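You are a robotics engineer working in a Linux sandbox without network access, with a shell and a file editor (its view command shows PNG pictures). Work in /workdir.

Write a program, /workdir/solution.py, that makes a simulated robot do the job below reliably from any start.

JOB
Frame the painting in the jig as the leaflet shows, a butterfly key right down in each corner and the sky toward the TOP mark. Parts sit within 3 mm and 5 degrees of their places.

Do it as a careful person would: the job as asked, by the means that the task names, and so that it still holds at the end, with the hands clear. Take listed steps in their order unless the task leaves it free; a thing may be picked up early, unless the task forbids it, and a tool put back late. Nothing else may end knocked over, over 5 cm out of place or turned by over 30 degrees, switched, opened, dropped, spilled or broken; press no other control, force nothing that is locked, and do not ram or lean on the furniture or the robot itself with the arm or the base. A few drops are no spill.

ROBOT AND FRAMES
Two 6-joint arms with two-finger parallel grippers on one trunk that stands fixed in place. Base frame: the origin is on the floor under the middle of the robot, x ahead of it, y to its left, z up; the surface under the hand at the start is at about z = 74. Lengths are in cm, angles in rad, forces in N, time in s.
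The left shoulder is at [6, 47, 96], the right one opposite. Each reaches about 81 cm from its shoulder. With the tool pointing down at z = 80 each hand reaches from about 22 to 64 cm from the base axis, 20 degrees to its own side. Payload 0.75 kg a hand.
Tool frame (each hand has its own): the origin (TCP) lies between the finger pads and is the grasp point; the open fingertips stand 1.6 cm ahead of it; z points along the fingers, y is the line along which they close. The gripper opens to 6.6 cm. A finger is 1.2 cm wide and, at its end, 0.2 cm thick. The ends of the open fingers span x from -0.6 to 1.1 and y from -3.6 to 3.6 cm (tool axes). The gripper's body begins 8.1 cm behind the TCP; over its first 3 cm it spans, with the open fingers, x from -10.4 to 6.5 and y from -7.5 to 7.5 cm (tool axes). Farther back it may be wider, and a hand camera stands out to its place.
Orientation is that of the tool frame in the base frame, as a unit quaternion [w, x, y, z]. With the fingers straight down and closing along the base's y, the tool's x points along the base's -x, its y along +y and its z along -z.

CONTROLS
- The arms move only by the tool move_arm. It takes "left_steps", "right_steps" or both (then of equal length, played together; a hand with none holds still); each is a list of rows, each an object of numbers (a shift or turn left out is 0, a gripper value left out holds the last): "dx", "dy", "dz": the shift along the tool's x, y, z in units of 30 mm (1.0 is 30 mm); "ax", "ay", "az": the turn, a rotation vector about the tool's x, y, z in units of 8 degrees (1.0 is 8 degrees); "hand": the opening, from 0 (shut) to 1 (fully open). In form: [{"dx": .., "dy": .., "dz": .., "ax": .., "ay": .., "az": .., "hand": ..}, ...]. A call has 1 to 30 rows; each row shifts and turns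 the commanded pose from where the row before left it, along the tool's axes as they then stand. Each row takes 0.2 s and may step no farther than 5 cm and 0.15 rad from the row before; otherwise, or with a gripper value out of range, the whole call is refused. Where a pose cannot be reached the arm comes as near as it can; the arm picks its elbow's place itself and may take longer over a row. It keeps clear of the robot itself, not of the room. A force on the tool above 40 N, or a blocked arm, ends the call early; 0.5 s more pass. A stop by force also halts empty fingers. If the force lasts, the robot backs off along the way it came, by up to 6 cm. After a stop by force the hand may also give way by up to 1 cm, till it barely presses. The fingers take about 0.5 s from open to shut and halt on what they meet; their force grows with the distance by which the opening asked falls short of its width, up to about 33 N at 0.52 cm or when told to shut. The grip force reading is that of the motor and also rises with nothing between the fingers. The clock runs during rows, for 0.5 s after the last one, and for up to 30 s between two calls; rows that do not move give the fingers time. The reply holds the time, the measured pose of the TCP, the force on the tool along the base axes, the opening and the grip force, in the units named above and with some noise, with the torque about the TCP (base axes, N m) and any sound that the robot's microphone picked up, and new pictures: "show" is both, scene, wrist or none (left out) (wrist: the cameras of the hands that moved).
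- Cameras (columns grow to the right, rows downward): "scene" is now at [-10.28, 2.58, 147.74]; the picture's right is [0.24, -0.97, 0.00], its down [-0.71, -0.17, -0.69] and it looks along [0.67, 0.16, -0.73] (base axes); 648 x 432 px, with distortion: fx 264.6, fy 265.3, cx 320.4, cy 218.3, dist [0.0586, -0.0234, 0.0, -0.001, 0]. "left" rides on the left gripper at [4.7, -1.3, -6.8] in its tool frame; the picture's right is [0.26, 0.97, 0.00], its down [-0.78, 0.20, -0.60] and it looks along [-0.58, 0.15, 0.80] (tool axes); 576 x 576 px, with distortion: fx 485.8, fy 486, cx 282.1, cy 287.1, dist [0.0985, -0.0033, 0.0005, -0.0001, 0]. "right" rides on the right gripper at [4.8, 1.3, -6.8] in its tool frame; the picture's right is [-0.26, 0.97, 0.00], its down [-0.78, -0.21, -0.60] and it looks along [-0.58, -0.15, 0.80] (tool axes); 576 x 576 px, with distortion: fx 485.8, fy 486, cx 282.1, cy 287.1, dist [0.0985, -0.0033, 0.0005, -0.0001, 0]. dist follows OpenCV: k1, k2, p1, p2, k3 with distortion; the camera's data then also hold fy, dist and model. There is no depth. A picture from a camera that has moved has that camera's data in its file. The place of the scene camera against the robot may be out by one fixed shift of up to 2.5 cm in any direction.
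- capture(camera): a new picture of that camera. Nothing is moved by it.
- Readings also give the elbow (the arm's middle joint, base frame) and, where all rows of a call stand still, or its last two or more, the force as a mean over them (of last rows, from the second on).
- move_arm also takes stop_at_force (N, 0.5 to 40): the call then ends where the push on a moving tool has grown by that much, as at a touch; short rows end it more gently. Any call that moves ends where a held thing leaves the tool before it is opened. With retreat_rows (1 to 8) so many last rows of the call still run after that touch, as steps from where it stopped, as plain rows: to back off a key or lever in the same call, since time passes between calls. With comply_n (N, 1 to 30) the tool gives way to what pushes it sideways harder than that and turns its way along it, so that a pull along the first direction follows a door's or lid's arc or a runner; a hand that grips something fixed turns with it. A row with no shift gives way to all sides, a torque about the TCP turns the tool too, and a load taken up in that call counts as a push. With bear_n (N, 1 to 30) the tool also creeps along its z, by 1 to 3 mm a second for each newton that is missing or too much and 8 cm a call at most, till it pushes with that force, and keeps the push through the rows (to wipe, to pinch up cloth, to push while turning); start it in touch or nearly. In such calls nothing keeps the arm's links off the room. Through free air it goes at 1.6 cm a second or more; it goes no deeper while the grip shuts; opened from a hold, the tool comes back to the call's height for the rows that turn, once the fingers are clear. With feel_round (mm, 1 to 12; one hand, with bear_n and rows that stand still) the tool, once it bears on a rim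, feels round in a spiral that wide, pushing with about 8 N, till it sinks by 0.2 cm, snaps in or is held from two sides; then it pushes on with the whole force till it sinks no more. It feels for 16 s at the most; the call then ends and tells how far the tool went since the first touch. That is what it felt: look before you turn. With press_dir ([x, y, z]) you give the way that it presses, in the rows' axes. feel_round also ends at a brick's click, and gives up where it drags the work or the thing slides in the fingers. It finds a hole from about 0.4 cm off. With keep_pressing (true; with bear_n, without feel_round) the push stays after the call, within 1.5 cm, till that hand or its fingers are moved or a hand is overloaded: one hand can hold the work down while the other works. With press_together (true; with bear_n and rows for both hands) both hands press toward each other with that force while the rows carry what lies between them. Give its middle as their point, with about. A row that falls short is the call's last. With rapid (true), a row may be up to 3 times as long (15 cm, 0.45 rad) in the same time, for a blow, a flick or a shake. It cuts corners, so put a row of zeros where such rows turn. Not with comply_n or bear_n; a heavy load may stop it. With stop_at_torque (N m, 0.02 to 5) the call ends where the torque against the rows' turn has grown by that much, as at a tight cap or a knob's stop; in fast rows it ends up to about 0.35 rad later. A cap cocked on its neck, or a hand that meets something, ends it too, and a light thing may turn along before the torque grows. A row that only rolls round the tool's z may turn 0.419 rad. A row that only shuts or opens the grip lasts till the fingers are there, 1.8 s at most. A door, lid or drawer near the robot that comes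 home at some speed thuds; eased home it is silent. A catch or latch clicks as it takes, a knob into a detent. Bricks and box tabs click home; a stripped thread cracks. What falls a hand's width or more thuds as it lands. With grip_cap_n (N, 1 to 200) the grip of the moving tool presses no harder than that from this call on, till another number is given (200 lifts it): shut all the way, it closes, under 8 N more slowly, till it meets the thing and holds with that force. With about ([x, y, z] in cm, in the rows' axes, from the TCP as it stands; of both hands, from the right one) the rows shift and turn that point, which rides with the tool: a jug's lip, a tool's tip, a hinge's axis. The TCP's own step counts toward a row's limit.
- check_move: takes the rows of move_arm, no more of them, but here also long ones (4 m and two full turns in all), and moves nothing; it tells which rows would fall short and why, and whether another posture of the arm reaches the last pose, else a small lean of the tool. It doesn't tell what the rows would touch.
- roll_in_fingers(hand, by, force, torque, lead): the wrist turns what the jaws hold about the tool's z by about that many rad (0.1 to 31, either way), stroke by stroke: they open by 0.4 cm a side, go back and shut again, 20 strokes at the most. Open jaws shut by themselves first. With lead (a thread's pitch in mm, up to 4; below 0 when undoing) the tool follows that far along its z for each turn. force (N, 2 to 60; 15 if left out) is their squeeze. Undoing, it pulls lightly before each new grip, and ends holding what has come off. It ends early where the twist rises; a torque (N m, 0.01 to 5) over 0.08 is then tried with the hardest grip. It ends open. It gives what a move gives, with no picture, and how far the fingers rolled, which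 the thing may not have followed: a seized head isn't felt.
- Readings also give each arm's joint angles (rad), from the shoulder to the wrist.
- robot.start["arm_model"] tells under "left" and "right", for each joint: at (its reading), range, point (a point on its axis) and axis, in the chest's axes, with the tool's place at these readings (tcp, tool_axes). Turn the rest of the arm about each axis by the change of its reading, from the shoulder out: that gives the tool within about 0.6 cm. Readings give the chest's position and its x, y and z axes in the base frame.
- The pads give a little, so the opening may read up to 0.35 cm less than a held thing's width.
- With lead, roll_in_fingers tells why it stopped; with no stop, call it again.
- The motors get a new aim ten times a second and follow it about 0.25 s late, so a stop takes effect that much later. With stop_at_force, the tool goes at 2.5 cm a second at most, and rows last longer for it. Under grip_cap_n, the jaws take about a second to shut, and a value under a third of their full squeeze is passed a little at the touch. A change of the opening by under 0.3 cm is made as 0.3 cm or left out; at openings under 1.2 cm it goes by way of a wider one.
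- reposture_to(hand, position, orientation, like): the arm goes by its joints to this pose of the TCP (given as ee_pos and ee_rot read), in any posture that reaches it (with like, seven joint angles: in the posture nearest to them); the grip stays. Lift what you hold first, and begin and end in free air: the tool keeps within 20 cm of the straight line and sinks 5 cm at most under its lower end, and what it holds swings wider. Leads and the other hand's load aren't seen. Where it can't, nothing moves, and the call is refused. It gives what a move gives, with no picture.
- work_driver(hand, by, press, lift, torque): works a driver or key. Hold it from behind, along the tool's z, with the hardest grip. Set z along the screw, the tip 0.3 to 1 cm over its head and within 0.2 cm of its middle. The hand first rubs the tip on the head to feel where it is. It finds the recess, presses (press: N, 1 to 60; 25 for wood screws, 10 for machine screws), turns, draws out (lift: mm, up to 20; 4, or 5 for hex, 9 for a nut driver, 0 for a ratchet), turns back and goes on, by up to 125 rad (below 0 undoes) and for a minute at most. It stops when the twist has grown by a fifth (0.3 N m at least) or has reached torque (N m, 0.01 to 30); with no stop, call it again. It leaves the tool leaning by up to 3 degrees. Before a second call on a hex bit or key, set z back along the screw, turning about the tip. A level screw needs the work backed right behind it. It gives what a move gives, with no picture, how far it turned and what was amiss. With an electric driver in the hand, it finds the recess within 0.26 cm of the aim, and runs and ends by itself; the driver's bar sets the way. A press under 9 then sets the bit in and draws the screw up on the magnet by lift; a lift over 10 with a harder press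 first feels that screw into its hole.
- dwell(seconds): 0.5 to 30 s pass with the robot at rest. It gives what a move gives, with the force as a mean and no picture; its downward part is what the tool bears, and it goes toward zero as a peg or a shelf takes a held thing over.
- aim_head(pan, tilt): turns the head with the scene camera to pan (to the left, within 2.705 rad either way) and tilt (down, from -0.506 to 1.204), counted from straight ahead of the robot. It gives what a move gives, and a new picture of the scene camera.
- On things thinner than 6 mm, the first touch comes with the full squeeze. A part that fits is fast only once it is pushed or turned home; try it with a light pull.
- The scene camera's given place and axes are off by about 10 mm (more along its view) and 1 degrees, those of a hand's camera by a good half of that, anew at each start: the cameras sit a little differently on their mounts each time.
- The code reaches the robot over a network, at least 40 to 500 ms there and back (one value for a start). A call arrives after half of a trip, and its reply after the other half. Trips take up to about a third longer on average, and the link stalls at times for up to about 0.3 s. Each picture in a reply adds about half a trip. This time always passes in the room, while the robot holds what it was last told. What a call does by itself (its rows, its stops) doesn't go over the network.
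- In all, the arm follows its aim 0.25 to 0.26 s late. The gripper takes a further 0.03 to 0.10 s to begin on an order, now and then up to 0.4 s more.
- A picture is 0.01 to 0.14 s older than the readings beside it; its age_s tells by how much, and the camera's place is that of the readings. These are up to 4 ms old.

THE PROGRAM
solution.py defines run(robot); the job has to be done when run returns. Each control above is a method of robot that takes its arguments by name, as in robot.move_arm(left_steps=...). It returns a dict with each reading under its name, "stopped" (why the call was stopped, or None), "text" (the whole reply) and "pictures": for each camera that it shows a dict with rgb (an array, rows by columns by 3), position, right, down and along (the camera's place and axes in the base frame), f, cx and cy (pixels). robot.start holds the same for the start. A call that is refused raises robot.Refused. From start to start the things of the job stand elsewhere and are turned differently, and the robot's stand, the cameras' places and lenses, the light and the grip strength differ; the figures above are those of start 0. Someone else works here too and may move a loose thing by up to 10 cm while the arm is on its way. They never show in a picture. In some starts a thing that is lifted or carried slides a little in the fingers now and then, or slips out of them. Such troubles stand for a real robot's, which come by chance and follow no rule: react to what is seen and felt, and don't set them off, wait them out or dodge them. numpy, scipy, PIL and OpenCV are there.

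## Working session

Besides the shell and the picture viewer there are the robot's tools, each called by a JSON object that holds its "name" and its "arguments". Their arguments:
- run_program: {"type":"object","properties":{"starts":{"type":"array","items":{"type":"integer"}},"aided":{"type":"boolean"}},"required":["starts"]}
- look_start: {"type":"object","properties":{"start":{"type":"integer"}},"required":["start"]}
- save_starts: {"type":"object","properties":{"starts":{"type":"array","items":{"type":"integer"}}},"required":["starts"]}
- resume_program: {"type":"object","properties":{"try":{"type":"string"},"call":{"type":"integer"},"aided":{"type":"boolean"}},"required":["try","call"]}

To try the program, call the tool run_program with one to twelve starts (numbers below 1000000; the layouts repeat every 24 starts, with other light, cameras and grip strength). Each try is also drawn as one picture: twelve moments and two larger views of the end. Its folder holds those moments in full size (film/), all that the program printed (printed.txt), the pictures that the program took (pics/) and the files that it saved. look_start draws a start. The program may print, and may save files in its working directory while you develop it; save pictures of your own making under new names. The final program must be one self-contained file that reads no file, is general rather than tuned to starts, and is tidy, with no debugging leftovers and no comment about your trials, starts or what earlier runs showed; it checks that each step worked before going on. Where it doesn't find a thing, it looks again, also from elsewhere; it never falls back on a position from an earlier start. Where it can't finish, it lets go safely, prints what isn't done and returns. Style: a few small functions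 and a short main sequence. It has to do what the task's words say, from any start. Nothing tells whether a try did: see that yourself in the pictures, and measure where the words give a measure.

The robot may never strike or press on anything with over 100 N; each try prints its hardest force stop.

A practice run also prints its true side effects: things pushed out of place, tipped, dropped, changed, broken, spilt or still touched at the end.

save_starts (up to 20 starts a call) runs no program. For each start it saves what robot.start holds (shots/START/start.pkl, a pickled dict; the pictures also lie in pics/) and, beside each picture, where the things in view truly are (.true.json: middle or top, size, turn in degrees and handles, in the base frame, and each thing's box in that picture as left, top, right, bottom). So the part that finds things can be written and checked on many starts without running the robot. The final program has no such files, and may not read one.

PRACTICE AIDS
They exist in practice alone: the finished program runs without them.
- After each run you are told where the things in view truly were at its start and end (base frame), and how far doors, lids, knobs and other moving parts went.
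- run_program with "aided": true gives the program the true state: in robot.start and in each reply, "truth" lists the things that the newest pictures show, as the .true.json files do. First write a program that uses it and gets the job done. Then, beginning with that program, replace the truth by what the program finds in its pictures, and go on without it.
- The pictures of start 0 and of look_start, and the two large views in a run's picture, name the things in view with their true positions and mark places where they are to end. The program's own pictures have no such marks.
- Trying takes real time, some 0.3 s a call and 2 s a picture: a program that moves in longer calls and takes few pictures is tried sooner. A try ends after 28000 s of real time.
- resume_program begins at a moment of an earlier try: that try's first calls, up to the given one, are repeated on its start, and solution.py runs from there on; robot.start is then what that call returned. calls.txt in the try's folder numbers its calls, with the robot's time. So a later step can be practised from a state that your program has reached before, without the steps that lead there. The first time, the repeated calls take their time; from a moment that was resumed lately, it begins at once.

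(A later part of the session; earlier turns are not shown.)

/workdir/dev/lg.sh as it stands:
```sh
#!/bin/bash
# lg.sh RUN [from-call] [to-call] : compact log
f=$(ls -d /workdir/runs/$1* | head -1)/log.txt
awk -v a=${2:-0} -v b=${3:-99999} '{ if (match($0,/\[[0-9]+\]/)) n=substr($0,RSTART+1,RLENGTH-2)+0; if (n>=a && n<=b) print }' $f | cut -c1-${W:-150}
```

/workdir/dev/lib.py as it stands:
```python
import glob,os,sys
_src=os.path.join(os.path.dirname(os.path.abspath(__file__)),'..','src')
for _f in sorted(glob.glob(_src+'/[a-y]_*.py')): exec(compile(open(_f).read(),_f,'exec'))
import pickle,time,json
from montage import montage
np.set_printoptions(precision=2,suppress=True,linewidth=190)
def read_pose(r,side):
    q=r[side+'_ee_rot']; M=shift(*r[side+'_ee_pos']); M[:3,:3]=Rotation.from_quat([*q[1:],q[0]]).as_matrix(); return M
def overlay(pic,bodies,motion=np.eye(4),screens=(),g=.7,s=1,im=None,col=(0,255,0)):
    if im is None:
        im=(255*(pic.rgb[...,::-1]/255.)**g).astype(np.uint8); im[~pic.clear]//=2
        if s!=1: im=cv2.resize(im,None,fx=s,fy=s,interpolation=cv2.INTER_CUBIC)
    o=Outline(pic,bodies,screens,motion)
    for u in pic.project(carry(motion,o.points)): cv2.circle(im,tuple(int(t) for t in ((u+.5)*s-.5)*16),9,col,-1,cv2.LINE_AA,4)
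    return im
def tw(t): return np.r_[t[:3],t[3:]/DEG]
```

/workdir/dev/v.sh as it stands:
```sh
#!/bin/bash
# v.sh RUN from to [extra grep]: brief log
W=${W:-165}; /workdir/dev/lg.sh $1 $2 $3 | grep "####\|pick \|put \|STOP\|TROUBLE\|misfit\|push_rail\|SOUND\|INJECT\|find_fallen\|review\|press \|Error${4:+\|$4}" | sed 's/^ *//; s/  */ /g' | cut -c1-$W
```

```bash
cd /workdir; cat src/i_plan.py
```

```text
# ---------------------------------------------------------------- room for the hand

BODY = np.array([(x, y, -8.1) for x in (-2.5, 2.5) for y in (-7.5, -4, 0, 4, 7.5)]
                + [(x, y, z) for y in (-3, 0, 3) for x, z in (
                    (3.6, -4.85), (6.5, -6), (6.5, -8.5), (-6, -8.6), (-9.5, -9.6), (-10.4, -11.1))]
                + [(4.5 * np.cos(a), 4.5 * np.sin(a), z) for z in (-13, -17, -21) for a in np.arange(6) * np.pi / 3])
STAND = np.array([18.0, 85.5])  # the robot keeps its hands ahead of this x or above this z
SPARE = np.array([0.07, 0.04, 0.07, 0.07, 0.07, 0.07])  # kept free at the ends of each joint's range
LIFT = np.array([0, -1, 0, 0, 1, 0]) / 55  # joint turns that raise the tool by about 1 cm


def finger_points(gap):
    tip, root = FINGER.solids[0][:4], FINGER.solids[0][4:]
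    blade = np.concatenate([tip + share * (root - tip) for share in (0, 0.1, 0.2, 0.35, 0.6, 1)])
    blade = np.r_[blade, [tip.mean(0)]] + [0, gap / 2, 0]
    return np.r_[blade, blade * [1, -1, 1]]


def carry_all(poses, points):
    return points @ poses[..., :3, :3].swapaxes(-1, -2) + poses[..., None, :3, 3]


def over(heights, tools, points):
    """For each tool pose, the least height of some points of the tool over a map."""
    placed = carry_all(tools, points)
    return (placed[..., 2] - lookup(heights, placed)).min(-1)


def arm_over(heights, arm, q, tools):
    """The least height of the forearm over a map, or the hand's distance from the robot's stand if that is less."""
    joints = links(arm.sign, q)
    elbow, wrist = joints[2][..., :3, 3] + arm.error[SHOULDER], tools[..., :3, 3] - HAND * tools[..., :3, 2]
    line = wrist[..., None, :] + np.linspace(0, 1, 9)[:, None] * (elbow - wrist)[..., None, :]
    forearm = np.concatenate([line + side for side in ([3, 0, -4], [0, 3, -4], [0, -3, -4])], -2)
    hand = carry_all(joints[-1], np.r_[BODY, finger_points(OPEN)[::3]])
    return np.minimum((forearm[..., 2] - lookup(heights, forearm)).min(-1), (hand[..., ::2] - STAND).max(-1).min(-1))


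def awkwardness(arm, room, tools, gap):
    """How hard each tool pose is to reach and how cramped it is; infinite where it cannot be had."""
    tight, easy, wide = room
    q = arm.rough_joints(tools)
    possible = within_limits(q, SPARE) & (q[..., 2] > 0.45) & (q[..., 4] > 0.35)
    q, tools, blades = q[possible], tools[possible], finger_points(gap)
    body, roomy = (np.minimum(over(heights, tools, BODY), arm_over(heights, arm, q, tools)) for heights in (tight, wide))
    cost = (np.maximum(0.85 - q[:, 2], 0) * 7 + np.maximum(0.7 - q[:, 4], 0) * 5 + np.maximum(np.abs(q[:, 5]) - 2.75, 0) * 15
            + np.maximum(q[:, 1] - 1.14, 0) * 40 + np.clip(2 - roomy, 0, 2) + 5 * (roomy < 0.3)
            + 1.5 * (over(easy, tools, blades) < 0.05))
    costs = np.full(possible.shape, np.inf)
    costs[possible] = np.where((body > 0.8) & (over(tight, tools, blades) > 0.05), cost, np.inf)
    return costs


def park_pose(arm):
    return inverse(arm.sign, shift(26, 50 * arm.sign, 102) @ pointing(0, 0))


def travel(bench, arm, q, gap=None):
    """Go to joint readings, lifted as far as things on the way ask for, with the other arm parked."""
    for other in bench.arms:
        if other is not arm and np.abs(other.q - park_pose(other)).max() > 0.1:
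            route(bench, other, park_pose(other))
    route(bench, arm, q, gap)


def route(bench, arm, q, gap=None):
    tight, _, wide = bench.room()
    points = np.r_[BODY, finger_points(arm.gap), finger_points(arm.gap if gap is None else gap)]
    if arm.held:
        points = np.r_[points, carry(arm.grip, arm.held.shape.points[::8])]

    def risk(stops):
        if not within_limits(stops[1:3]).all():
            return np.inf
        path = np.concatenate([np.linspace(a, b, n) for a, b, n in zip(stops, stops[1:], (4, 40, 4))])
        tools = arm.rough_tools(path)
        near = np.minimum(over(wide, tools, points), arm_over(wide, arm, path, tools))
        return (np.clip(1.5 - near[4:-4], 0, 4).sum() + 10 * np.clip(-over(tight, tools, points), 0, 2).sum()
                + 0.03 * (norm(stops[1] - stops[0]) + norm(stops[3] - stops[2])) / norm(LIFT))

    lifts = (0, 2, 4, 7, 11, 16, 24)
    stops = min((np.array([arm.q, arm.q + up * LIFT, q + down * LIFT, q]) for up in lifts for down in lifts), key=risk)
    arm.follow([stops[i] for i in (1, 2, 3) if (stops[i] != stops[i - 1]).any()], 3.0 if arm.held else 4.2, gap)


def vantage(bench, point, distance, arms, unlike=None):
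    """An arm and joint readings from which its camera has a good view of a point, else a poorer one."""
    room = bench.room()
    roomy = cv2.dilate(room[2], disc(4 / CELL))
    for farther, steepest in ((1, 10), (1.2, 20), (1.45, 30), (1.8, 30)):
        headings, tilts = (v.ravel() * DEG for v in np.meshgrid(range(0, 360, 20), range(-30, steepest + 1, 10)))
        choices = []
        for arm in arms:
            target = carry(arm.mount @ turn(0, 7 * DEG), [0, 0, distance * farther])
            tools = shift(*point) @ pointing(headings, tilts) @ shift(*-target)
            q = np.nan_to_num(arm.rough_joints(tools))
            costs = awkwardness(arm, room, tools, OPEN) + (tilts / DEG + 30) / 25 + 0.3 * np.abs(q - arm.q).sum(1)
            costs += 0.3 * np.clip(8 - over(roomy, tools, np.r_[BODY, finger_points(OPEN)]), 0, 10)
            if unlike is not None:
                costs += 4 * np.maximum(1 - np.abs(q - unlike).max(1) / 1.3, 0)
            choices.append((costs.min(), arm, q[costs.argmin()]))
        cost, arm, q = min(choices, key=lambda choice: choice[0])
        if np.isfinite(cost):
            return arm, q
    raise Trouble("no hand gets a view of that spot")


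# ---------------------------------------------------------------- grips and routes

# The tool's pose in the part's frame, the width gripped, the opening on the way in, what speaks against it,
# and the angle by which the closing fingers first turn the part.
Grip = namedtuple("Grip", "tool width opening cost skew", defaults=[0.0])
SIGHT = np.array([-0.29, 0, 0.96])  # coming in along this axis of the tool, the camera keeps its target in view


TILTS = (-40, -35, -30, -24, -18, -10, 0, 10, 20, 28, 35)


def grips_across(middle, offsets, width, opening, cost=0.0, tilts=TILTS, roll=0):
    """Grips that close along the y axis of a pose, the lower corners of the fingertips level with it."""
    grips = []
    for x, flip, tilt in itertools.product(offsets, (0, np.pi), tilts):
        lean = tilt * DEG
        tool = (middle @ shift(x) @ turn(0, roll * DEG) @ planar(0, 0, 0.5 * abs(np.sin(lean)), flip)
                @ shift(0.7 * np.tan(lean) - 0.06) @ pointing(0, lean) @ shift(*-TIP))
        grips.append(Grip(tool, width, opening, cost + (tilt / 32) ** 2 + max(tilt + 10, 0) / 14 + abs(x) / 4))
    return grips


def key_grips():
    """Grips across the waist and across the ends: deep ones, and ones that leave the foot free for the socket."""
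    grips = []
    for yaw, width, opening, cost, backward in ((0, 1.05, 2.4, 0.7, 4), (np.pi / 2, 2.17, 3.3, 0, 2)):
        grips += grips_across(planar(0, 0, 0.5, yaw), (0,), width, opening, cost, (-45, *TILTS, 40, 45))
        grips += grips_across(planar(0, 0, 0.72, yaw), (0,), width, opening, cost + 0.1, TILTS[5:])
        grips += grips_across(planar(0, 0, 0.72, yaw), (0,), width, opening, backward, TILTS[:5])
    return grips


GRIPS = {RAILS.name: grips_across(shift(0, 1.5, 1.0), (-4.6, -1.4, 0, 1.4, 4.6), RAIL_FACE, 4.1)
         + grips_across(shift(0, 1.5, 0.78), (-1.4, 0, 1.4), 3.1, 4.6, 10, TILTS[1:9], 16)
         + grips_across(shift(0, 1.5, 1.17), (-1.4, 0, 1.4), 3.05, 4.4, 10, TILTS[1:9], -8),
         KEYS.name: key_grips(),
         BARNS.name: grips_across(shift(z=1.1), (-3, -1.5, 0, 1.5, 3), 5.85, OPEN),
         SPRUCES.name: grips_across(shift(z=1.48), (-1.5, 0, 1.5), 5.85, OPEN)}
ALL_ROUND = [Grip(shift(*KEY.middle) @ axes @ turn(2, flip) @ turn(1, angle * DEG) @ shift(*-TIP - (0, 0, short)),
                  width, width + 1.2, 6 * short + 2 * (width < 2))
             for axes, width in ((turn(2, np.pi / 2), 2.17), (np.eye(4), 1.1), (turn(0, np.pi / 2), KEY_HEIGHT))
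             for flip in (0, np.pi) for angle in range(0, 360, 10) for short in (0, 0.35)]


def grips_all_round(key):
    """Grips on a key in whatever posture: across its ends, its waist or its faces, from any side that is up."""
    uprights = key.pose[2, :3] @ np.array([grip.tool[:3, :3] for grip in ALL_ROUND])
    return [grip._replace(cost=grip.cost + 8 * (1 + down + abs(roll)))
            for grip, (_, roll, down) in zip(ALL_ROUND, uprights) if down < -0.7]


def skewed(grips, skew):
    return [grip._replace(skew=skew, opening=grip.opening + 2 * abs(skew)) for grip in grips]


def backed_off(tools, rise):
    """Tool poses drawn back along the line of sight until they are higher by `rise`."""
    way = tools[..., :3, :3] @ SIGHT
    moved = tools.copy()
    moved[..., :3, 3] += way * rise / way[..., 2:]
    return moved


def picking_costs(arm, room, pose, grips):
    costs = np.zeros(len(grips))
    for opening in {grip.opening for grip in grips}:
        some = np.array([grip.opening == opening for grip in grips])
        tools = pose @ np.array([grip.tool for grip in grips])[some]
        lows = [tools, backed_off(tools, 1), backed_off(tools, 2), shift(z=3) @ tools]
        costs[some] = np.maximum(awkwardness(arm, room, np.array(lows), opening).max(0),
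                                 awkwardness(arm, room, np.array([backed_off(tools, r) for r in (3.2, 6.5)]), OPEN).max(0))
    return costs


def putting_costs(arm, room, pose, way, grips):
    costs = np.zeros(len(grips))
    stops = np.array([shift(z=3.3) @ pose @ shift(*way[0]), pose @ shift(*way[0]), pose @ shift(*way[1])])
    for width in {grip.width for grip in grips}:
        some = np.array([grip.width == width for grip in grips])
        tools = stops[:, None] @ np.array([grip.tool for grip in grips])[some]
        costs[some] = awkwardness(arm, room, tools, width + 0.6).max(0)
    return costs


def variants(place):
    """Ways to put a part down at its place, each with what speaks against it.

    A key goes in either way round. The top rail may lie askew, with one tip near its corner, to be pushed home.
    """
    ways = [(0, place)]
    if place.kind is KEYS:
        ways.append((0, place._replace(pose=place.pose @ turn(2, np.pi))))
    if place is TOP or place is BOTTOM:
        for end, angle in itertools.product((1, -1), (12, 17, 22, 27, 32)):
            askew = shift(end * (HALF - 0.3), 0.35) @ turn(2, -end * angle * DEG) @ shift(-end * HALF)
            ways.append((1.5 + angle / 12, straight_down(place._replace(pose=place.pose @ askew))))
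    return ways


def stopovers(bench, part, room, posture=np.eye(4)):
    """Free spots on the table where a part can be put down, in random order, each with what speaks against it."""
    posture = part.shape.lowered(posture, 0)
    spots = np.array([planar(x, y, TABLE, yaw * DEG) for x in np.arange(27, 66, 2.0)
                      for y in np.arange(-36, 37, 2.0) for yaw in range(0, 360, 15)])
    outline = carry(posture, np.r_[part.shape.points[::10], part.shape.corners]) * [1, 1, 0]
    inland = CELL * cv2.distanceTransform(bench.extent.astype(np.uint8), cv2.DIST_L2, 3)
    free = np.maximum(cv2.dilate(room[1], disc(0.75 / CELL)), 99 * (inland < 4))
    spots = spots[over(free, spots, outline[::4]) > -0.1]
    spots = RANDOM.permutation(spots[over(free, spots, outline) > -0.1])[:600]
    costs = 0.25 * np.maximum(12 - lookup(inland, spots[:, :3, 3]), 0) + 0.04 * norm(spots[:, :3, 3] - part.middle(), axis=1)
    return [(cost, straight_down(Place("table", part.kind, pose, None, 0, ())))
            for cost, pose in zip(costs, inv(bench.jig.pose) @ spots @ posture)]


def rightings(key):
    """Postures in which to put a key down, and what speaks against each. It tips back the last bit by itself."""
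    up = key.pose[2, :3]
    axis, sense = (1, -np.sign(up[0])) if abs(up[0]) > abs(up[1]) + 0.3 else (0, 1 if up[1] > 0 else -1)
    return [(cost, turn(axis, sense * angle * DEG)) for cost, angle in ((0, 0), (1, 15), (20, 90), (21, 105), (40, 180))]


DETOUR = 2.0  # what speaks against putting a part down on the way


def own_costs(bench, grips):
    """What speaks against each grip of an arm. After repeated setbacks chance has a say, so that others get a turn."""
    chance = 2 * np.clip(bench.setbacks[bench.unfilled()[0].name] - 1, 0, 4)
    return np.array([grip.cost for grip in grips]) + chance * (RANDOM.random(len(grips)) + RANDOM.random())


def legs(bench, part, place, detours, skew=0.0):
    """Possible next legs of a part's way, straight home or by way of the table, as (cost, part, arm, grip, place)."""
    grips, room = skewed(GRIPS[part.kind.name], skew), bench.room(without=part)
    if overlaps(Body(part.shape, bench.goal(place)), [b for b in bench.loose if b is not part and not b.on_table()]):
        return
    picks, puts = [], []
    for arm in bench.arms:
        own = own_costs(bench, grips)
        picks.append(own + picking_costs(arm, room, part.spun(skew), grips))
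        ways = [(extra + putting_costs(arm, room, bench.goal(way), way.way, grips), way) for extra, way in variants(place)]
        puts.append(own + np.min([costs for costs, _ in ways], axis=0))
        for costs, way in ways * (not skew):
            yield (picks[-1] + costs).min(), part, arm, grips[(picks[-1] + costs).argmin()], way
    for extra, stop in stopovers(bench, part, room)[:detours * np.isfinite(np.min(picks))]:
        pose = bench.goal(stop)
        second = min((costs + picking_costs(arm, room, pose, grips)).min() for arm, costs in zip(bench.arms, puts))
        for arm, pick_costs in zip(bench.arms, picks):
            first = pick_costs + putting_costs(arm, room, pose, stop.way, grips)
            yield first.min() + second + extra + DETOUR, part, arm, grips[first.argmin()], stop


def righting_cost(bench, room, pose):
    """How hard it is to take a key, once it rests, by a grip that lets the hand turn it toward upright."""
    key = Part(KEYS, KEY.resting(pose, TABLE), SEEN)
    grips = sorted(grips_all_round(key), key=lambda grip: grip.tool[2, 2])
    grips = [grip for grip in grips if grip.tool[2, 2] < grips[0].tool[2, 2] + 0.05]
    return min(picking_costs(arm, room, key.pose, grips).min() for arm in bench.arms)


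def righting_legs(bench, key, skew):
    """Legs that bring a key which has fallen to a free spot on the table, and nearer to upright."""
    room, grips = bench.room(without=key), skewed(grips_all_round(key), skew)
    for arm in bench.arms:
        picks = own_costs(bench, grips) + picking_costs(arm, room, key.spun(skew), grips)
        usable, picks = list(itertools.compress(grips, np.isfinite(picks))), picks[np.isfinite(picks)]
        for leaning, posture in rightings(key) if usable else ():
            for extra, stop in stopovers(bench, key, room, posture)[:200]:
                costs = picks + putting_costs(arm, room, bench.goal(stop), stop.way, usable)
                if np.isfinite(costs.min()):
                    onward = righting_cost(bench, room, bench.goal(stop))
                    yield costs.min() + leaning + extra + onward, key, arm, usable[costs.argmin()], stop


def plan(bench, parts, place):
    """The part, arm, grip and place of the best next leg, or None. A key may be taken askew, if need be."""
    def best(options, good_enough=np.inf):
        cost, *leg = min(itertools.chain(*options), key=lambda leg: leg[0], default=[np.inf])
        return leg if cost < good_enough else None

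    upright = [part for part in parts if part.pose[2, 2] > (0.93 if part.kind is KEYS else 0)]
    leg = best((legs(bench, part, place, 0) for part in upright), 7)
    for skew in np.array([0, 12, -12, 24, -24, 35, -35, 45] if place.kind is KEYS else [0]) * DEG:
        leg = (leg or best(legs(bench, part, place, 250, skew) for part in upright)
               or best(righting_legs(bench, part, skew) for part in parts if part.kind is KEYS))
    return leg


def set_aside(bench, arm):
    """A free spot on the table nearby where an arm can put down what it holds."""
    part, = in_hand(arm)
    room, grip = bench.room(), Grip(inv(arm.grip), arm.gap, OPEN, 0)
    choices = [(leaning + extra + putting_costs(arm, room, bench.goal(stop), stop.way, [grip])[0], stop)
               for leaning, posture in (rightings(part) if part.kind is KEYS else [(0, np.eye(4))])
               for extra, stop in stopovers(bench, part, room, posture)]
    return min(choices, key=lambda choice: choice[0])[1]
```

```bash
cd /workdir; cat src/j_search.py
```

```text
# ---------------------------------------------------------------- searching

KINDS = (BARNS, SPRUCES, RAILS, KEYS)
LIKELY = {BARNS.name: 0.45, SPRUCES.name: 0.42, RAILS.name: 0.55, KEYS.name: 0.45}  # least score of a hint
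TURNS = {RAILS.name: (np.eye(4), shift(y=3.8) @ turn(2, np.pi)), KEYS.name: turn(2, np.arange(6) * 30 * DEG)}
LYING = [turn(2, yaw * DEG) @ turn(axis, np.pi / 2) for axis in (0, 1) for yaw in range(0, 360, 15)]
RISEN = [shift(z=rise) for rise in (0, 0.5, 1)]
LEANING = [shift(z=1) @ turn(axis, sense * angle * DEG) for sense in (1, -1)
           for axis, angle in ((0, 14), (0, 28), (0, 42), (1, 14), (1, 28))]
ANYHOW = [*LYING, *turn(2, np.arange(12) * 15 * DEG),
          *(screw(np.r_[0, 0, 0, spin]) for spin in Rotation.random(300, random_state=1).as_rotvec())]


def round_about(point, reach):
    return point[0] - reach, point[0] + reach, point[1] - reach, point[1] + reach


def quartered(count):
    """The jig given some quarter turns about the middle of its plate."""
    return shift(0.9) @ turn(2, count * np.pi / 2) @ shift(-0.9)


def find_jig(picture, area, extent):
    """The jig's pose as a picture shows it, or None."""
    guess = spot(picture, JIGS, area, extent, floor=TABLE + PLATE, most=1)[0][1]
    tries = []
    for pose in (guess @ quartered(count) for count in range(4)):
        modes = np.r_[wobble(pose, [0.8, 0.8, 0], [0, 0, 3 * DEG]), wobble(picture.pose, 1.0, 1.2 * DEG)]
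        fit = align([(picture, [Body(JIG, pose)], [])], modes)
        tries.append((fit.score + 0.04 * pose[0, 0], fit, pose))
    _, fit, pose = max(tries, key=lambda t: t[0])
    return fit.motion @ pose if matches(fit, 0.3) else None


def head_picture(bench):
    for arm in bench.arms:
        route(bench, arm, park_pose(arm))
    picture = Picture(bench.robot.aim_head(pan=0.0, tilt=0.85)["pictures"]["scene"])
    picture.pose = bench.head_fix @ picture.pose
    return picture


def survey(bench, picture):
    """Note from the head's picture where parts seem to lie and what else stands about."""
    bench.loose = [part for part in bench.loose if part.doubt <= SEEN]
    bench.extent = area = table_extent(picture)
    for kind in KINDS:
        if kind is KEYS:
            bench.obstacles = obstacle_heights(picture, bench.extent, bench.bodies())
            area = area & (bench.obstacles < TABLE + 0.5)
        for _ in range(bench.missing(kind) + 2 * (kind is KEYS and bench.missing(kind) > 0)):
            score, pose = spot(picture, kind, WORKTOP, area, bench.bodies(), most=1)[0]
            if score > LIKELY[kind.name]:
                bench.loose.append(Part(kind, pose, GLIMPSED))


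def meet_jig(bench, arm):
    """Let an arm learn from two or more views of the jig where it stands toward it."""
    views, last = 0, None
    for _ in range(6):
        last = vantage(bench, bench.jig.pose[:3, 3], 36 - 8 * (views > 0), [arm], last)[1]
        travel(bench, arm, last, OPEN)
        picture = arm.look()
        picture.blank(fingers(arm.tool(), arm.gap))
        if not views:
            seen = find_jig(picture, round_about(bench.jig.pose[:2, 3], 12), bench.extent | True)
            if seen is None:
                continue
            count = round(wrap(yaw_of(seen) - yaw_of(bench.jig.pose)) / (np.pi / 2))
            bench.jig = Body(JIG, bench.jig.pose @ quartered(count))
            arm.learn(picture, align_from(picture, bench.jig, seen))
        check_hand(bench, arm, picture)
        views += picture.anchored
        if views == 2:
            return
    raise DeadEnd(f"the {arm.side} hand does not make out the jig")


def align_from(picture, body, seen):
    """The fit of a body that is known to show at about some other pose."""
    fit = align([(picture, [Body(body.shape, seen)], [])], wobble(seen, 0.2, 0.5 * DEG))
    return fit._replace(motion=fit.motion @ seen @ inv(body.pose), weight=fit.weight / 100)


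def get_bearings(bench):
    for arm in bench.arms:
        arm.regain()
        arm.find_mount()
    for _ in range(3):
        picture = head_picture(bench)
        seen = find_jig(picture, WORKTOP, table_extent(picture))
        if seen is not None:
            break
    else:
        raise DeadEnd("the jig is not to be seen")
    bench.jig = Body(JIG, flattened(seen, TABLE + PLATE))
    bench.head_fix = bench.jig.pose @ inv(seen)
    picture.pose = bench.head_fix @ picture.pose
    survey(bench, picture)
    for arm in bench.arms:
        meet_jig(bench, arm)


def key_guesses(picture, middle, ways, most, spreads=()):
    """Those of some ways for a key to lie near a point that fit a picture's edges best, each at its best spot.

    For each of the spreads, the best ways so far are varied by angles of that size.
    """
    steps = np.array(list(itertools.product(range(-20, 21, 2), repeat=2)))

    def rated(way):
        pose = shift(*middle) @ way @ shift(*-KEY.middle)
        outline = Outline(picture, [Body(KEY, pose)], [], np.eye(4))
        merits = picture.edge_sum(picture.project(outline.points) + steps[:, None], outline.bins, 2)
        there = picture.on_plane(picture.project(middle) + steps[merits.argmax()], middle[2])[0]
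        return merits.max() / (len(outline.points) + 10), way, shift(*there - middle) @ pose

    def best(ways, count):
        return sorted(map(rated, ways), key=lambda rating: -rating[0])[:count]

    found = best(ways, 3 * most)
    for spread in spreads:
        spins = [screw(np.r_[0, 0, 0, spin]) for spin in RANDOM.normal(size=(20, 3)) * spread * DEG]
        found = [best([way, *spins @ way], 1)[0] for _, way, _ in found]
    return [pose for *_, pose in best([way for _, way, _ in found], most)]


def first_guesses(picture, part):
    """Poses on the table from which to match a part that has been spotted by its colour."""
    guesses = [part.pose @ start for start in TURNS.get(part.kind.name, [np.eye(4)])]
    if part.kind is KEYS:
        guesses += [KEY.lowered(pose, TABLE) for pose in key_guesses(picture, part.middle(), LYING, 3)]
    return guesses


def look_at(bench, point, distance, unlike=None):
    arm, q = vantage(bench, point, distance, bench.arms, unlike)
    travel(bench, arm, q, OPEN)
    return arm, observe(bench, arm)


def note_parts(bench, arm, picture, area):
    """Note afresh all parts that lie on the table in full view."""
    def in_view(part):
        return in_sight(picture, part, 12) > 0.8

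    bench.loose = [part for part in bench.loose if not in_view(part)
                   or part.doubt <= SEEN and (not part.on_table() or check_part(bench, arm, picture, part))]
    for kind in KINDS:
        known = bench.known()
        for score, pose in spot(picture, kind, area, bench.extent, known, most=4):
            part = Part(kind, pose, 1.0)
            if score > 0.8 * LIKELY[kind.name] and in_view(part) and not overlaps(part, known, 0.4):
                hints = [b for b in bench.loose if b.doubt > SEEN and (overlaps(part, [b]) or overlaps(b, [part]))]
                bench.loose = [b for b in bench.loose if b not in hints]
                found = check_part(bench, arm, picture, part, first_guesses(picture, part))
                bench.loose += [part] if found else hints
                known += [part] * found


def inspect(bench, point, distance):
    """Look for parts round a spot on the table, if a hand can."""
    try:
        arm, picture = look_at(bench, (*point[:2], TABLE), distance)
    except Trouble:
        return
    note_parts(bench, arm, picture, round_about(point, 0.7 * distance))


def odd_spots(bench, picture, odd, near, most=9):
    """Points, just over whatever lies there, where a picture has most oddities."""
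    odd = cv2.GaussianBlur(odd.astype(np.float32), (0, 0), 14)
    floors = raised(np.full_like(bench.obstacles, TABLE), bench.known())
    points = np.dstack([GRID, floors + 0.7])[bench.extent & (bench.obstacles < TABLE + 0.5)]
    points = points[(np.abs(picture.project(points) - picture.size / 2) < picture.size / 2 - 20).all(1)]
    u, v = picture.project(points).round().astype(int).T
    merits = odd[v, u] / (1 + norm(points - near, axis=1) / 8)
    for _ in range(most * (len(points) > 0)):
        yield points[merits.argmax()]
        merits[norm(points - points[merits.argmax()], axis=1) < 1.8] = -1


def fallen_guesses(bench, picture, lost):
    """Sets of poses from which to match a part that has fallen: at an empty place, or anyhow and on anything."""
    kind = lost.kind
    for place in bench.unfilled():
        if place.kind is kind and set(bench.fitted) >= {rail.name for rail in place.rails}:
            if apart(bench.goal(place), lost.pose) < 6:
                yield 0.4, [bench.goal(place) @ way for way in RISEN + LEANING * (kind is KEYS)]
    if kind is KEYS:
        mask, rest = unexplained(bench, picture), copy.copy(picture)
        rest.maps = {1: picture.edge_map(1) * mask}
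        odd = rest.edge_map(1).max(0) ** 2 + 0.3 * (pale_on_rails(bench, picture) & mask)
        for middle in odd_spots(bench, picture, odd, lost.middle()):
            yield 0.8, key_guesses(rest, middle, ANYHOW, 4, (9, 4))
        return
    alike = [body for body in bench.known() if body.shape is kind.shape]
    for _, pose in spot(picture, kind, round_about(lost.middle(), 14), bench.extent, alike, TABLE + PLATE, 2):
        yield 1.0, [shift(z=rise) @ pose @ start for start in TURNS.get(kind.name, [np.eye(4)]) for rise in (0, 0.8, 1.8)]


def find_fallen(bench, lost):
    """Look from several sides for a part that has fallen, so that it is in nobody's way unseen."""
    before, last = bench.known(), None
    for distance in (20, 26, 22, 30) if lost.kind is KEYS else (28, 34, 28):
        arm, picture = look_at(bench, (*lost.middle()[:2], TABLE + PLATE), distance, last)
        note_parts(bench, arm, picture, round_about(lost.middle(), 0.7 * distance))
        for doubt, guesses in fallen_guesses(bench, picture, lost):
            part = Part(lost.kind, guesses[0], doubt)
            if bench.missing(lost.kind) > 0 and check_part(bench, arm, picture, part, guesses, flat=False):
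                bench.loose.append(part)
                if not part.on_table():
                    return
        new = [part for part in bench.known() if part.shape is lost.shape and not any(part is b for b in before)]
        if bench.missing(lost.kind) <= 0 or any(p.pose[2, 2] < 0.9 or apart(p.pose, lost.pose) < 5 for p in new):
            return
        last = arm.q


def searches(bench, kind):
    """The loose parts of a kind as they turn up: by the hints at hand, by a new survey, by looking everywhere."""
    sweep = sorted(itertools.product((35, 51, 67), range(-36, 37, 18)), key=lambda p: norm(p - bench.lost_at[:2]))
    for search in ["hints", "survey", *sweep]:
        if search == "survey":
            survey(bench, head_picture(bench))
        elif search != "hints":
            inspect(bench, search, 30)
        for hint in [part for part in bench.loose if part.kind is kind and part.doubt > SEEN]:
            if hint in bench.loose and bench.missing(kind) > 0:
                bench.loose.remove(hint)
                inspect(bench, hint.middle(), 20 if kind is KEYS else 27)
        if seen := [part for part in bench.loose if part.kind is kind and part.doubt <= SEEN]:
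            yield seen


def next_leg(bench, place):
    """The next leg toward filling a place. What lies in the jig or askew goes first."""
    for parts in searches(bench, place.kind):
        if leg := plan(bench, [part for part in parts if not part.on_table()], place) or plan(bench, parts, place):
            return leg
    raise DeadEnd(f"no {place.kind.name} is to be had")
```

```bash
cd /workdir; cat src/k_skills.py src/z_main.py
```

```text
# ---------------------------------------------------------------- picking and putting

def rise(arm, height=3.0):
    """Lift the tool straight up, or as nearly so as the arm can."""
    try:
        stops = [arm.joints(shift(z=share * height) @ arm.tool()) for share in (0.5, 1)]
    except Trouble:
        stops = [np.clip(arm.q + height * LIFT, LOWEST + 0.03, HIGHEST - 0.03)]
    arm.follow(stops, 1.0)


def feel_table(arm):
    """Lower the open fingertips lightly onto the table, which tells how high the hand is."""
    tips, start = finger_points(arm.gap), arm.tool()
    heights = carry(start, tips)[:, 2]
    lowest = tips[heights < heights.min() + 0.1].mean(0)
    arm.slide(shift(z=TABLE - 0.9 - heights.min()) @ start, 0.4)
    arm.learn_height(lowest, TABLE - 0.04)
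    arm.slide(start)


def loosen(arm):
    """Ease the grip for a moment, so that a key can settle: upright on its floor, or into the socket below it."""
    arm.fingers_to(arm.gap + 0.6)
    arm.fingers_to(0)


def pick(bench, arm, part, grip):
    """Take a part, looking twice on the way down, and lift it."""
    way = (part.spun(grip.skew) @ grip.tool)[:3, :3] @ SIGHT
    glide = Glide(arm, lambda: part.spun(grip.skew) @ grip.tool, way)
    depth = carry(part.pose, part.shape.corners)[:, 2].max() - carry(glide.pose(0), finger_points(0))[:, 2].min()
    far, near, hover = np.array([6.5, 3.2, min(depth + 0.4, 2.2)]) / -way[2]
    travel(bench, arm, arm.joints(glide.pose(far)), OPEN)
    for stop, gap in ((near, OPEN), (hover, grip.opening)):
        picture, before = observe(bench, arm), part.pose
        if not check_part(bench, arm, picture, part):
            bench.lose(part)
            raise Trouble(f"the {part.kind.name} is not where it was")
        if apart(before, part.pose) > 2 or norm(between(before, part.pose)[3:]) > 15 * DEG:
            raise Trouble(f"the {part.kind.name} has moved")
        glide.to(stop, gap)
    if part.on_table() and (part.kind is KEYS or abs(grip.tool[2, 1]) > 0.2):
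        feel_table(arm)
        glide.to(hover)
        check_part(bench, arm, observe(bench, arm), part)
    for attempt in range(5):
        if glide.miss(hover)[0] < 0.12 + 0.02 * attempt:
            break
        glide.to(hover)
    glide.on(hover)
    if glide.miss(0)[1] > 0.15:
        glide.on(0)
    arm.fingers_to(0)
    if part.kind is KEYS:
        loosen(arm)
    if arm.gap < 0.6 or abs(arm.gap + 0.05 - grip.width) > 0.4 + 2 * abs(grip.skew):
        arm.fingers_to(grip.opening)
        rise(arm)
        raise Trouble(f"the grip on the {part.kind.name} failed")
    bench.loose.remove(part)
    arm.held = part
    arm.grip = arm.taken = inv(arm.tool()) @ part.spun(grip.skew)
    rise(arm)


def line_up(bench, arm, glide, hover, slack):
    """Bring the held part to the start of its last stretch, until a picture shows it right there."""
    corners = arm.held.shape.corners
    for attempt in range(12):
        glide.to(hover)
        if glide.miss(hover, carry(arm.grip, corners))[0] < 1.5 * slack + 0.01 * attempt:
            observe(bench, arm)
        beside, above = glide.miss(hover, carry(arm.grip, corners))
        if beside < slack + 0.01 * attempt and -0.15 < above < 0.3:
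            return
    raise Trouble(f"the {arm.held.kind.name} cannot be lined up")


def come_near(bench, arm, glide, hover):
    """Bring the held part toward the start of its last stretch, looking twice on the way."""
    travel(bench, arm, arm.joints(glide.pose(hover + 3.3)))
    observe(bench, arm)
    glide.to(hover + 1.2)
    observe(bench, arm)


def look_past(bench, arm):
    """Draw back, and look from both sides at what the held part has hidden."""
    rise(arm, 4.0)
    arm.unsettle()
    for q in arm.rough_joints(arm.tool() @ np.array([shift(y=2.5), shift(y=-2.5)])):
        if within_limits(q, SPARE):
            travel(bench, arm, q)
            observe(bench, arm)


def put(bench, arm, place):
    """Bring the held part in along its way, watching both it and its place, and let go once it is down."""
    first, last = np.array(place.way)
    observe(bench, arm)
    glide = Glide(arm, lambda: bench.goal(place) @ shift(*last) @ inv(arm.grip),
                  bench.goal(place)[:3, :3] @ (last - first))
    hover, tight = norm(last - first), place.kind is KEYS and bool(place.rails)
    come_near(bench, arm, glide, hover)
    for attempt in range(6 if tight else 3):
        if attempt and not tight:
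            look_past(bench, arm)
            come_near(bench, arm, glide, hover)
        line_up(bench, arm, glide, hover, place.slack)
        if tight and attempt % 2:
            loosen(arm)
            observe(bench, arm)
        else:
            glide.on(hover, (0.1 + place.slack / 2) * (last[2] == 0), 15 * tight)
        if glide.miss(0)[1] < max(0.33 if tight else 0.25, 1.5 * place.slack):
            part = let_go(bench, arm)
            if place.name == "table":
                part.pose = part.shape.resting(part.pose, TABLE)
            return
    raise Trouble(f"the {place.kind.name} does not go in")


def let_go(bench, arm):
    """Open the fingers a little and draw them up. Tells the part that they held."""
    part, = in_hand(arm)
    arm.held = None
    bench.loose.append(part)
    arm.fingers_to(min(arm.gap + 1.1, OPEN))
    rise(arm)
    return part


# ---------------------------------------------------------------- pushing and pressing

def prods(steepness):
    """Orientations of the shut fingers, with the tip at the origin, and what speaks against each."""
    heading, lean, roll = (v.ravel() * DEG for v in np.meshgrid(
        np.arange(0, 360, 15), (0, 8, 16, 24, 30, 36, 42), np.arange(0, 360, 90)))
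    tools = pointing(heading, lean) @ turn(2, roll)
    view = np.arccos(-(tools[:, :3, :3] @ [-0.6, 0, 0.8])[:, 2])
    tools = tools @ shift(*-TIP)
    tools[:, 2, 3] -= over(np.zeros((1, 1)), tools, finger_points(0))
    return tools, steepness * (lean / (30 * DEG)) ** 2 + view / (40 * DEG)


def best_prod(bench, part, spots, tools, costs):
    """The arm and orientation that suit best to bring the fingertips to all of some spots."""
    room, choices = bench.room(without=part), []
    poses = np.array([shift(*point) @ tools for point in spots])
    for arm in bench.arms:
        total = costs + awkwardness(arm, room, poses, 0).max(0)
        total += 0.15 * np.nan_to_num(np.abs(arm.rough_joints(poses[0]) - arm.q).sum(1))
        choices.append((total.min(), arm, tools[total.argmin()]))
    cost, arm, tool = min(choices, key=lambda choice: choice[0])
    if not np.isfinite(cost):
        raise Trouble(f"no hand can get at the {part.kind.name} to push it")
    return arm, tool


def press(bench, part, top, force):
    """Press a point of a part straight down with the shut fingertips. Tells the arm and how low they got."""
    arm, tool = best_prod(bench, part, [top + (0, 0, 4), top + (0, 0, 0.1)], *prods(2))
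    corners = carry(tool, finger_points(0))
    lowest = corners[corners[:, 2] < 0.08].mean(0)
    glide = Glide(arm, lambda: shift(*top - lowest) @ tool, np.array([0, 0, -1.0]))
    travel(bench, arm, arm.joints(glide.pose(4)), 0)
    observe(bench, arm)
    glide.to(1.8)
    for attempt in range(5):
        glide.to(0.5)
        if glide.miss(0.5)[0] < 0.15 + 0.02 * attempt:
            break
    glide.on(0.5, 0.2)
    height = arm.bear(carry(inv(tool), lowest), force)
    rise(arm)
    return arm, height


def tips_of(bench, rail, place):
    """The two tips of a rail, in the frame of its place."""
    return carry(inv(bench.goal(place)) @ rail.pose, [(-HALF, 0, 0), (HALF, 0, 0)])


def can_be_pushed(bench, part, place):
    """Whether a part is a rail that lies too far in, or has its mitres free."""
    mitres_free = place.name in (TOP.name, BOTTOM.name) and not {LEFT.name, RIGHT.name} & set(bench.fitted)
    return part.kind is RAILS and (tips_of(bench, part, place)[:, 1].max() > 0.15 or mitres_free)


def push_rail(bench, rail, place):
    """Slide a rail toward its place with the shut fingertips: on its inner face, or endwise on a mitre."""
    goal, tips = bench.goal(place), tips_of(bench, rail, place)
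    if tips[:, 1].max() > 0.15:
        end = 1 if tips[1, 1] > tips[0, 1] else -1
        face, normal = np.array([1.3 * end, RAIL_FACE, 1.0]), np.array([0, 1, 0])
    else:
        end = np.sign(tips[:, 0].sum())
        face, normal = np.array([6.65 * end, 2.4, 1.0]), np.array([end, 1, 0]) / np.sqrt(2)
    pivot = np.array([-end * HALF, 0, 0])

    def stages():
        """The rail's poses as it swings home about the tip that is nearer to its place."""
        swing = np.r_[carry(goal, pivot) - carry(rail.pose, pivot), 0, 0, wrap(yaw_of(goal) - yaw_of(rail.pose))]
        return [screw(swing * share, carry(rail.pose, pivot)) @ rail.pose for share in np.linspace(0, 1, 5)]

    def touching(pose, tool, clear=0.0):
        blade, outward = carry(tool, finger_points(0)), pose[:3, :3] @ normal
        low = blade[blade[:, 2] < 0.7]
        contact = low[(low @ outward).argmin()] * [1, 1, 0]
        return shift(*carry(pose, face) - contact + clear * outward) @ tool

    tools, costs = prods(0.5)
    spots = [carry(stages()[0], face + normal) + (0, 0, 3), *(carry(pose, face + 0.3 * normal) for pose in stages()[::2])]
    arm, tool = best_prod(bench, rail, spots, tools, costs + 3 * np.abs(tools[:, 2, 0]))
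    travel(bench, arm, arm.joints(shift(z=3) @ touching(rail.pose, tool, 0.5)), 0)
    expect(bench, arm, observe(bench, arm), rail)
    arm.slide(touching(rail.pose, tool, 0.5))
    for pose in stages()[1:]:
        arm.slide(touching(pose, tool), 0.4)
    if normal[0] == 0:
        arm.slide(touching(goal, tool, -0.2), 0.4)
    arm.slide(touching(goal, tool, 0.3))
    rise(arm)
    return arm


def locate(bench, arm, part, place, doubt):
    """Measure how a part lies at its place: from where the hand is, else from farther off."""
    if arm.gap < OPEN - 0.3:
        arm.fingers_to(OPEN)
    picture = observe(bench, arm)
    for distance in (16, 24, None):
        if check_in_jig(bench, picture, part, bench.goal(place)[2, 3], doubt):
            return
        if distance:
            arm, picture = look_at(bench, part.middle(), distance, arm.q)
    bench.lose(part)
    raise Trouble(f"the {part.kind.name} is not where it was put")


def misfit(bench, part, place):
    """How far a part's worst corner is beside its place, and how far above it."""
    goals = [bench.goal(place) @ turn(2, half) for half in (0, np.pi * (part.kind is KEYS))]
    offs = [carry(part.pose, part.shape.corners) - carry(goal, part.shape.corners) for goal in goals]
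    return min((norm(off[:, :2], axis=1).max(), off[:, 2].max()) for off in offs)


def seat_key(bench, arm, key, place):
    """Press a key until the fingertips feel its top as low as it can be, and see that it is there."""
    for force in (18, 26, 33):
        top = carry(bench.goal(place), (0, 0, KEY_HEIGHT))
        arm, height = press(bench, key, top + (0, 0, 0.2), force)
        key.pose = shift(z=max(height - top[2], 0)) @ bench.goal(place)
        if height - top[2] < 0.17:
            break
    locate(bench, arm, key, place, 0.08)
    return -0.35 < height - top[2] < 0.2 and misfit(bench, key, place)[0] < 0.3


def seat_flat(bench, arm, part, place):
    """Push or press a rail or a panel until it is seen to lie flat in its place."""
    pressed, doubt = 0, 0.25
    for _ in range(6):
        locate(bench, arm, part, place, doubt)
        beside, above = misfit(bench, part, place)
        if above < (0.3 if part.kind is RAILS else 0.17):
            part.pose = flattened(part.pose, bench.goal(place)[2, 3])
            if beside < 0.24 or not can_be_pushed(bench, part, place):
                return beside < 0.36
            arm, doubt = push_rail(bench, part, place), 0.5
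            part.pose = bench.goal(place)
        elif beside < 0.45 and pressed < 2:
            pressed += 1
            top = np.array([0, 1.5 * (part.kind is RAILS), part.shape.size[2]])
            arm, height = press(bench, part, carry(part.pose, top), 8 + 6 * pressed)
            if part.shape is PANEL and height < carry(bench.goal(place), top)[2] + 0.05:
                part.pose = bench.goal(place)
                return True
        else:
            break
    return False


# ---------------------------------------------------------------- the job

def nearly_home(bench, part, place):
    beside, above = misfit(bench, part, place)
    return part.kind is place.kind and part.doubt <= SEEN and beside < 0.45 and above < (1.25 if part.kind is KEYS else 0.75)


def bring(bench, place):
    """Put a part down at its place, by way of the table if need be. Tells the arm and the part."""
    for part in bench.loose:
        if not part.on_table() and nearly_home(bench, part, place) and not (part.misfits and plan(bench, [part], place)):
            return bench.arms[0], part
    for _ in range(6):
        part, arm, grip, way = next_leg(bench, place)
        pick(bench, arm, part, grip)
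        put(bench, arm, way)
        if way.name == place.name:
            return arm, part
    raise Trouble(f"the {place.kind.name} cannot be handed on")


def seat(bench, arm, part, place):
    """See to it that a part sits right at its place, and note it as fitted."""
    if not (seat_key if part.kind is KEYS else seat_flat)(bench, arm, part, place):
        part.misfits += 1
        if part.misfits < 3 or not nearly_home(bench, part, place):
            raise Trouble(f"the {place.name} does not sit right")
        print(f"The {place.name} may not sit quite right.")
    bench.loose.remove(part)
    bench.fitted[place.name] = part


def review_rails(bench):
    """Seat anew the rails that no key holds yet, for they may have been knocked."""
    keyed = {rail.name for place in PLACES if place.name in bench.fitted for rail in place.rails}
    for place in FRAME:
        if place.name in bench.fitted and place.name not in keyed:
            bench.loose.append(bench.fitted.pop(place.name))
            seat(bench, bench.arms[0], bench.loose[-1], place)


def empty_hands(bench):
    """Leave both hands empty and clear of things. Tells whether a part had to be set aside."""
    holding = False
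    for arm in bench.arms:
        if arm.held and arm.slipped:
            bench.lose(let_go(bench, arm))
        elif arm.tool()[2, 3] < TABLE + 6.3:
            rise(arm)
        if arm.held:
            put(bench, arm, set_aside(bench, arm))
            holding = True
    return holding


def fill_next(bench):
    """Clear up after any trouble, then fill the first place that is empty."""
    if empty_hands(bench):
        review_rails(bench)
    while bench.fallen:
        find_fallen(bench, bench.fallen.pop())
    place = bench.unfilled()[0]
    seat(bench, *bring(bench, place), place)


def withdraw(bench):
    for _ in range(3):
        try:
            empty_hands(bench)
            for arm in bench.arms:
                route(bench, arm, park_pose(arm))
            return
        except Trouble as trouble:
            print("On withdrawing:", trouble)


def run(robot):
    bench, patience, ready = Bench(robot), 24, False
    while bench.unfilled() and patience > 0:
        try:
            if not ready:
                get_bearings(bench)
                ready = True
            fill_next(bench)
        except (Trouble, ValueError) as trouble:
            print(f"At the {bench.unfilled()[0].name}: {trouble}")
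            bench.setbacks[bench.unfilled()[0].name] += 1
            patience -= 9 if isinstance(trouble, DeadEnd) else 1
    withdraw(bench)
    if bench.unfilled():
        print("Not done:", ", ".join(place.name for place in bench.unfilled()))
```

```bash
cd /workdir; cat dev/t_far.py dev/st.py; ls runs/035_start116 | head -40; cat runs/035_start116/printed.txt | tail -20; dev/v.sh 035_start116 0 9999 | tail -40
```

```text
from st import *
b=restore('033_start110',388)
print([ (p.kind.name,p.middle().round(1),lookup(b.obstacles,p.middle()),lookup(b.extent,p.middle())) for p in b.loose])
k=[p for p in b.loose if p.kind is KEYS]
t=time.time(); leg=plan(b,k,b.unfilled()[0]); print(time.time()-t)
if leg: part,arm,g,way=leg; print(arm.side,g.skew/DEG,g.width,g.opening,-np.arcsin(g.tool[2,0])/DEG,way.name,b.goal(way)[:3,3],arm.rough_joints(part.spun(g.skew)@g.tool))
cv2.imwrite('m.png',drawmap(b))
import sys; sys.path.insert(0,'/workdir/dev')
from lib import *
import zlib
def restore(run,call):
    st=pickle.loads(zlib.decompress(open(glob.glob('/workdir/runs/%s/state_%d.pkz'%(run,call))[0],'rb').read()))
    b=Bench.__new__(Bench); b.arms=[]
    def part(name,d):
        p=Part({k.name:k for k in KINDS}[name],d['pose'],d['doubt']); vars(p).update(d); return p
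    for d in st['arms']:
        a=Arm.__new__(Arm); vars(a).update(d); a.held=None; b.arms.append(a)
    b.jig=Body(JIG,st['jig']); b.extent=np.unpackbits(st['extent']).reshape(GRID.shape[:2])>0
    b.obstacles=(st['obstacles']/5+TABLE).astype(np.float32); b.head_fix=st['head_fix']; b.lost_at,f,b.key_fell=st.get('more',(np.zeros(3),None,False)); b.fallen=[part(*p) for p in ([f] if isinstance(f,tuple) else f or [])]; b.setbacks=Counter()
    b.loose=[part(*p) for p in st['loose']]; b.fitted={k:part(*p) for k,p in st['fitted'].items()}
    return b
def drawmap(b,without=None):
    h=b.room(without)[0]; im=cv2.applyColorMap(np.clip((h-TABLE)*12+40*(h>TABLE+.01),0,255).astype(np.uint8),cv2.COLORMAP_TURBO); im[~b.extent]//=2
    return cv2.resize(im[40:520,60:360].transpose(1,0,2)[::-1,::-1],None,fx=1.7,fy=1.7,interpolation=cv2.INTER_NEAREST)
calls.txt
film
film.png
fits.pkz
log.txt
pics
printed.txt
solution.py
state_104.pkz
state_136.pkz
state_177.pkz
state_233.pkz
state_27.pkz
state_316.pkz
state_367.pkz
state_416.pkz
state_80.pkz
At the bottom right key: no key is to be had
At the bottom right key: no key is to be had
At the bottom right key: no key is to be had
Not done: bottom right key, bottom left key, barn panel, spruce panel
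[27] #### fill top rail t=67 real=73
[36] pick left rail (40.06 24.78 74.00 y37.9 t0.0) tilt -35 x 0.8 w 3.0 h 1.3
[44] put top rail (53.80 -1.65 75.20 y105.9 t0.0)
[57] =misfit [5.64 0.06] off (-0.09 2.89 -0.07 y17.4 t0.9) []
[57] push_rail (53.91 -1.65 75.20 y106.4 t0.0)
[69] =misfit [ 0.25 -0.08] off (0.15 -0.13 -0.14 y-0.4 t0.6) []
[69] push_rail (56.93 -1.46 75.20 y88.5 t0.0)
[80] =misfit [0.07 0. ] off (-0.05 -0.03 0.00 y-0.1 t0.0) []
[80] #### fill bottom rail t=193 real=263
[80] pick left rail (40.16 12.04 74.00 y-3.8 t0.0) tilt -10 x -1.2 w 3.0 h 1.1
[91] put bottom rail (38.70 -1.27 75.20 y-91.1 t0.0)
[104] =misfit [0.06 0. ] off (0.01 -0.04 0.00 y0.1 t0.0) []
[104] #### fill left rail t=249 real=315
[104] pick left rail (52.89 27.12 74.00 y-91.6 t0.0) tilt -18 x -0.3 w 3.0 h 1.2
[114] put left rail (47.92 7.61 75.20 y178.9 t0.0)
[136] =misfit [ 0.21 -0.13] off (0.17 0.04 -0.22 y-0.4 t1.1) []
[136] #### fill right rail t=312 real=380
[136] pick left rail (38.75 40.86 74.00 y177.3 t0.0) tilt -10 x 0.2 w 3.0 h 1.1
[144] put table (35.00 16.00 74.00 y90.0 t0.0)
[154] pick right rail (35.08 16.00 74.00 y89.6 t0.0) tilt -35 x -0.8 w 3.0 h 1.3
[164] put right rail (47.58 -10.49 75.20 y-1.1 t0.0)
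[177] =misfit [ 0.24 -0.32] off (-0.12 0.14 -0.50 y-0.4 t2.1) []
[177] #### fill top right key t=424 real=508
[190] pick right key (49.92 -16.87 74.00 y114.8 t0.0) tilt 20 x 0.2 w 1.1 h 0.9
[206] put top right key (55.14 -9.29 75.80 y43.5 t0.0)
[223] press 18 [55.15 -9.15 77.6 ]
[233] =misfit [0.04 0. ] off (0.03 -0.02 0.00 y-0.3 t0.0) []
[233] #### fill top left key t=584 real=765
[233] pick right key (71.12 -38.40 74.00 y132.2 t0.0) tilt 45 x -0.0 w 2.2 h 0.9
[250] put table (31.00 16.00 74.00 y180.0 t0.0)
[265] pick left key (31.10 16.12 74.00 y179.7 t0.0) tilt 28 x 0.3 w 1.1 h 1.0
[286] put top left key (55.45 6.01 75.80 y-46.6 t0.0)
[306] press 18 [55.48 6. 77.6 ]
[316] =misfit [0.18 0.13] off (-0.03 0.17 0.08 y-0.4 t4.3) []
[316] #### fill bottom right key t=785 real=993
[367] #### fill bottom right key t=1019 real=1385
[416] #### fill bottom right key t=1227 real=1636
[467] #### end t=1470 real=1876
```

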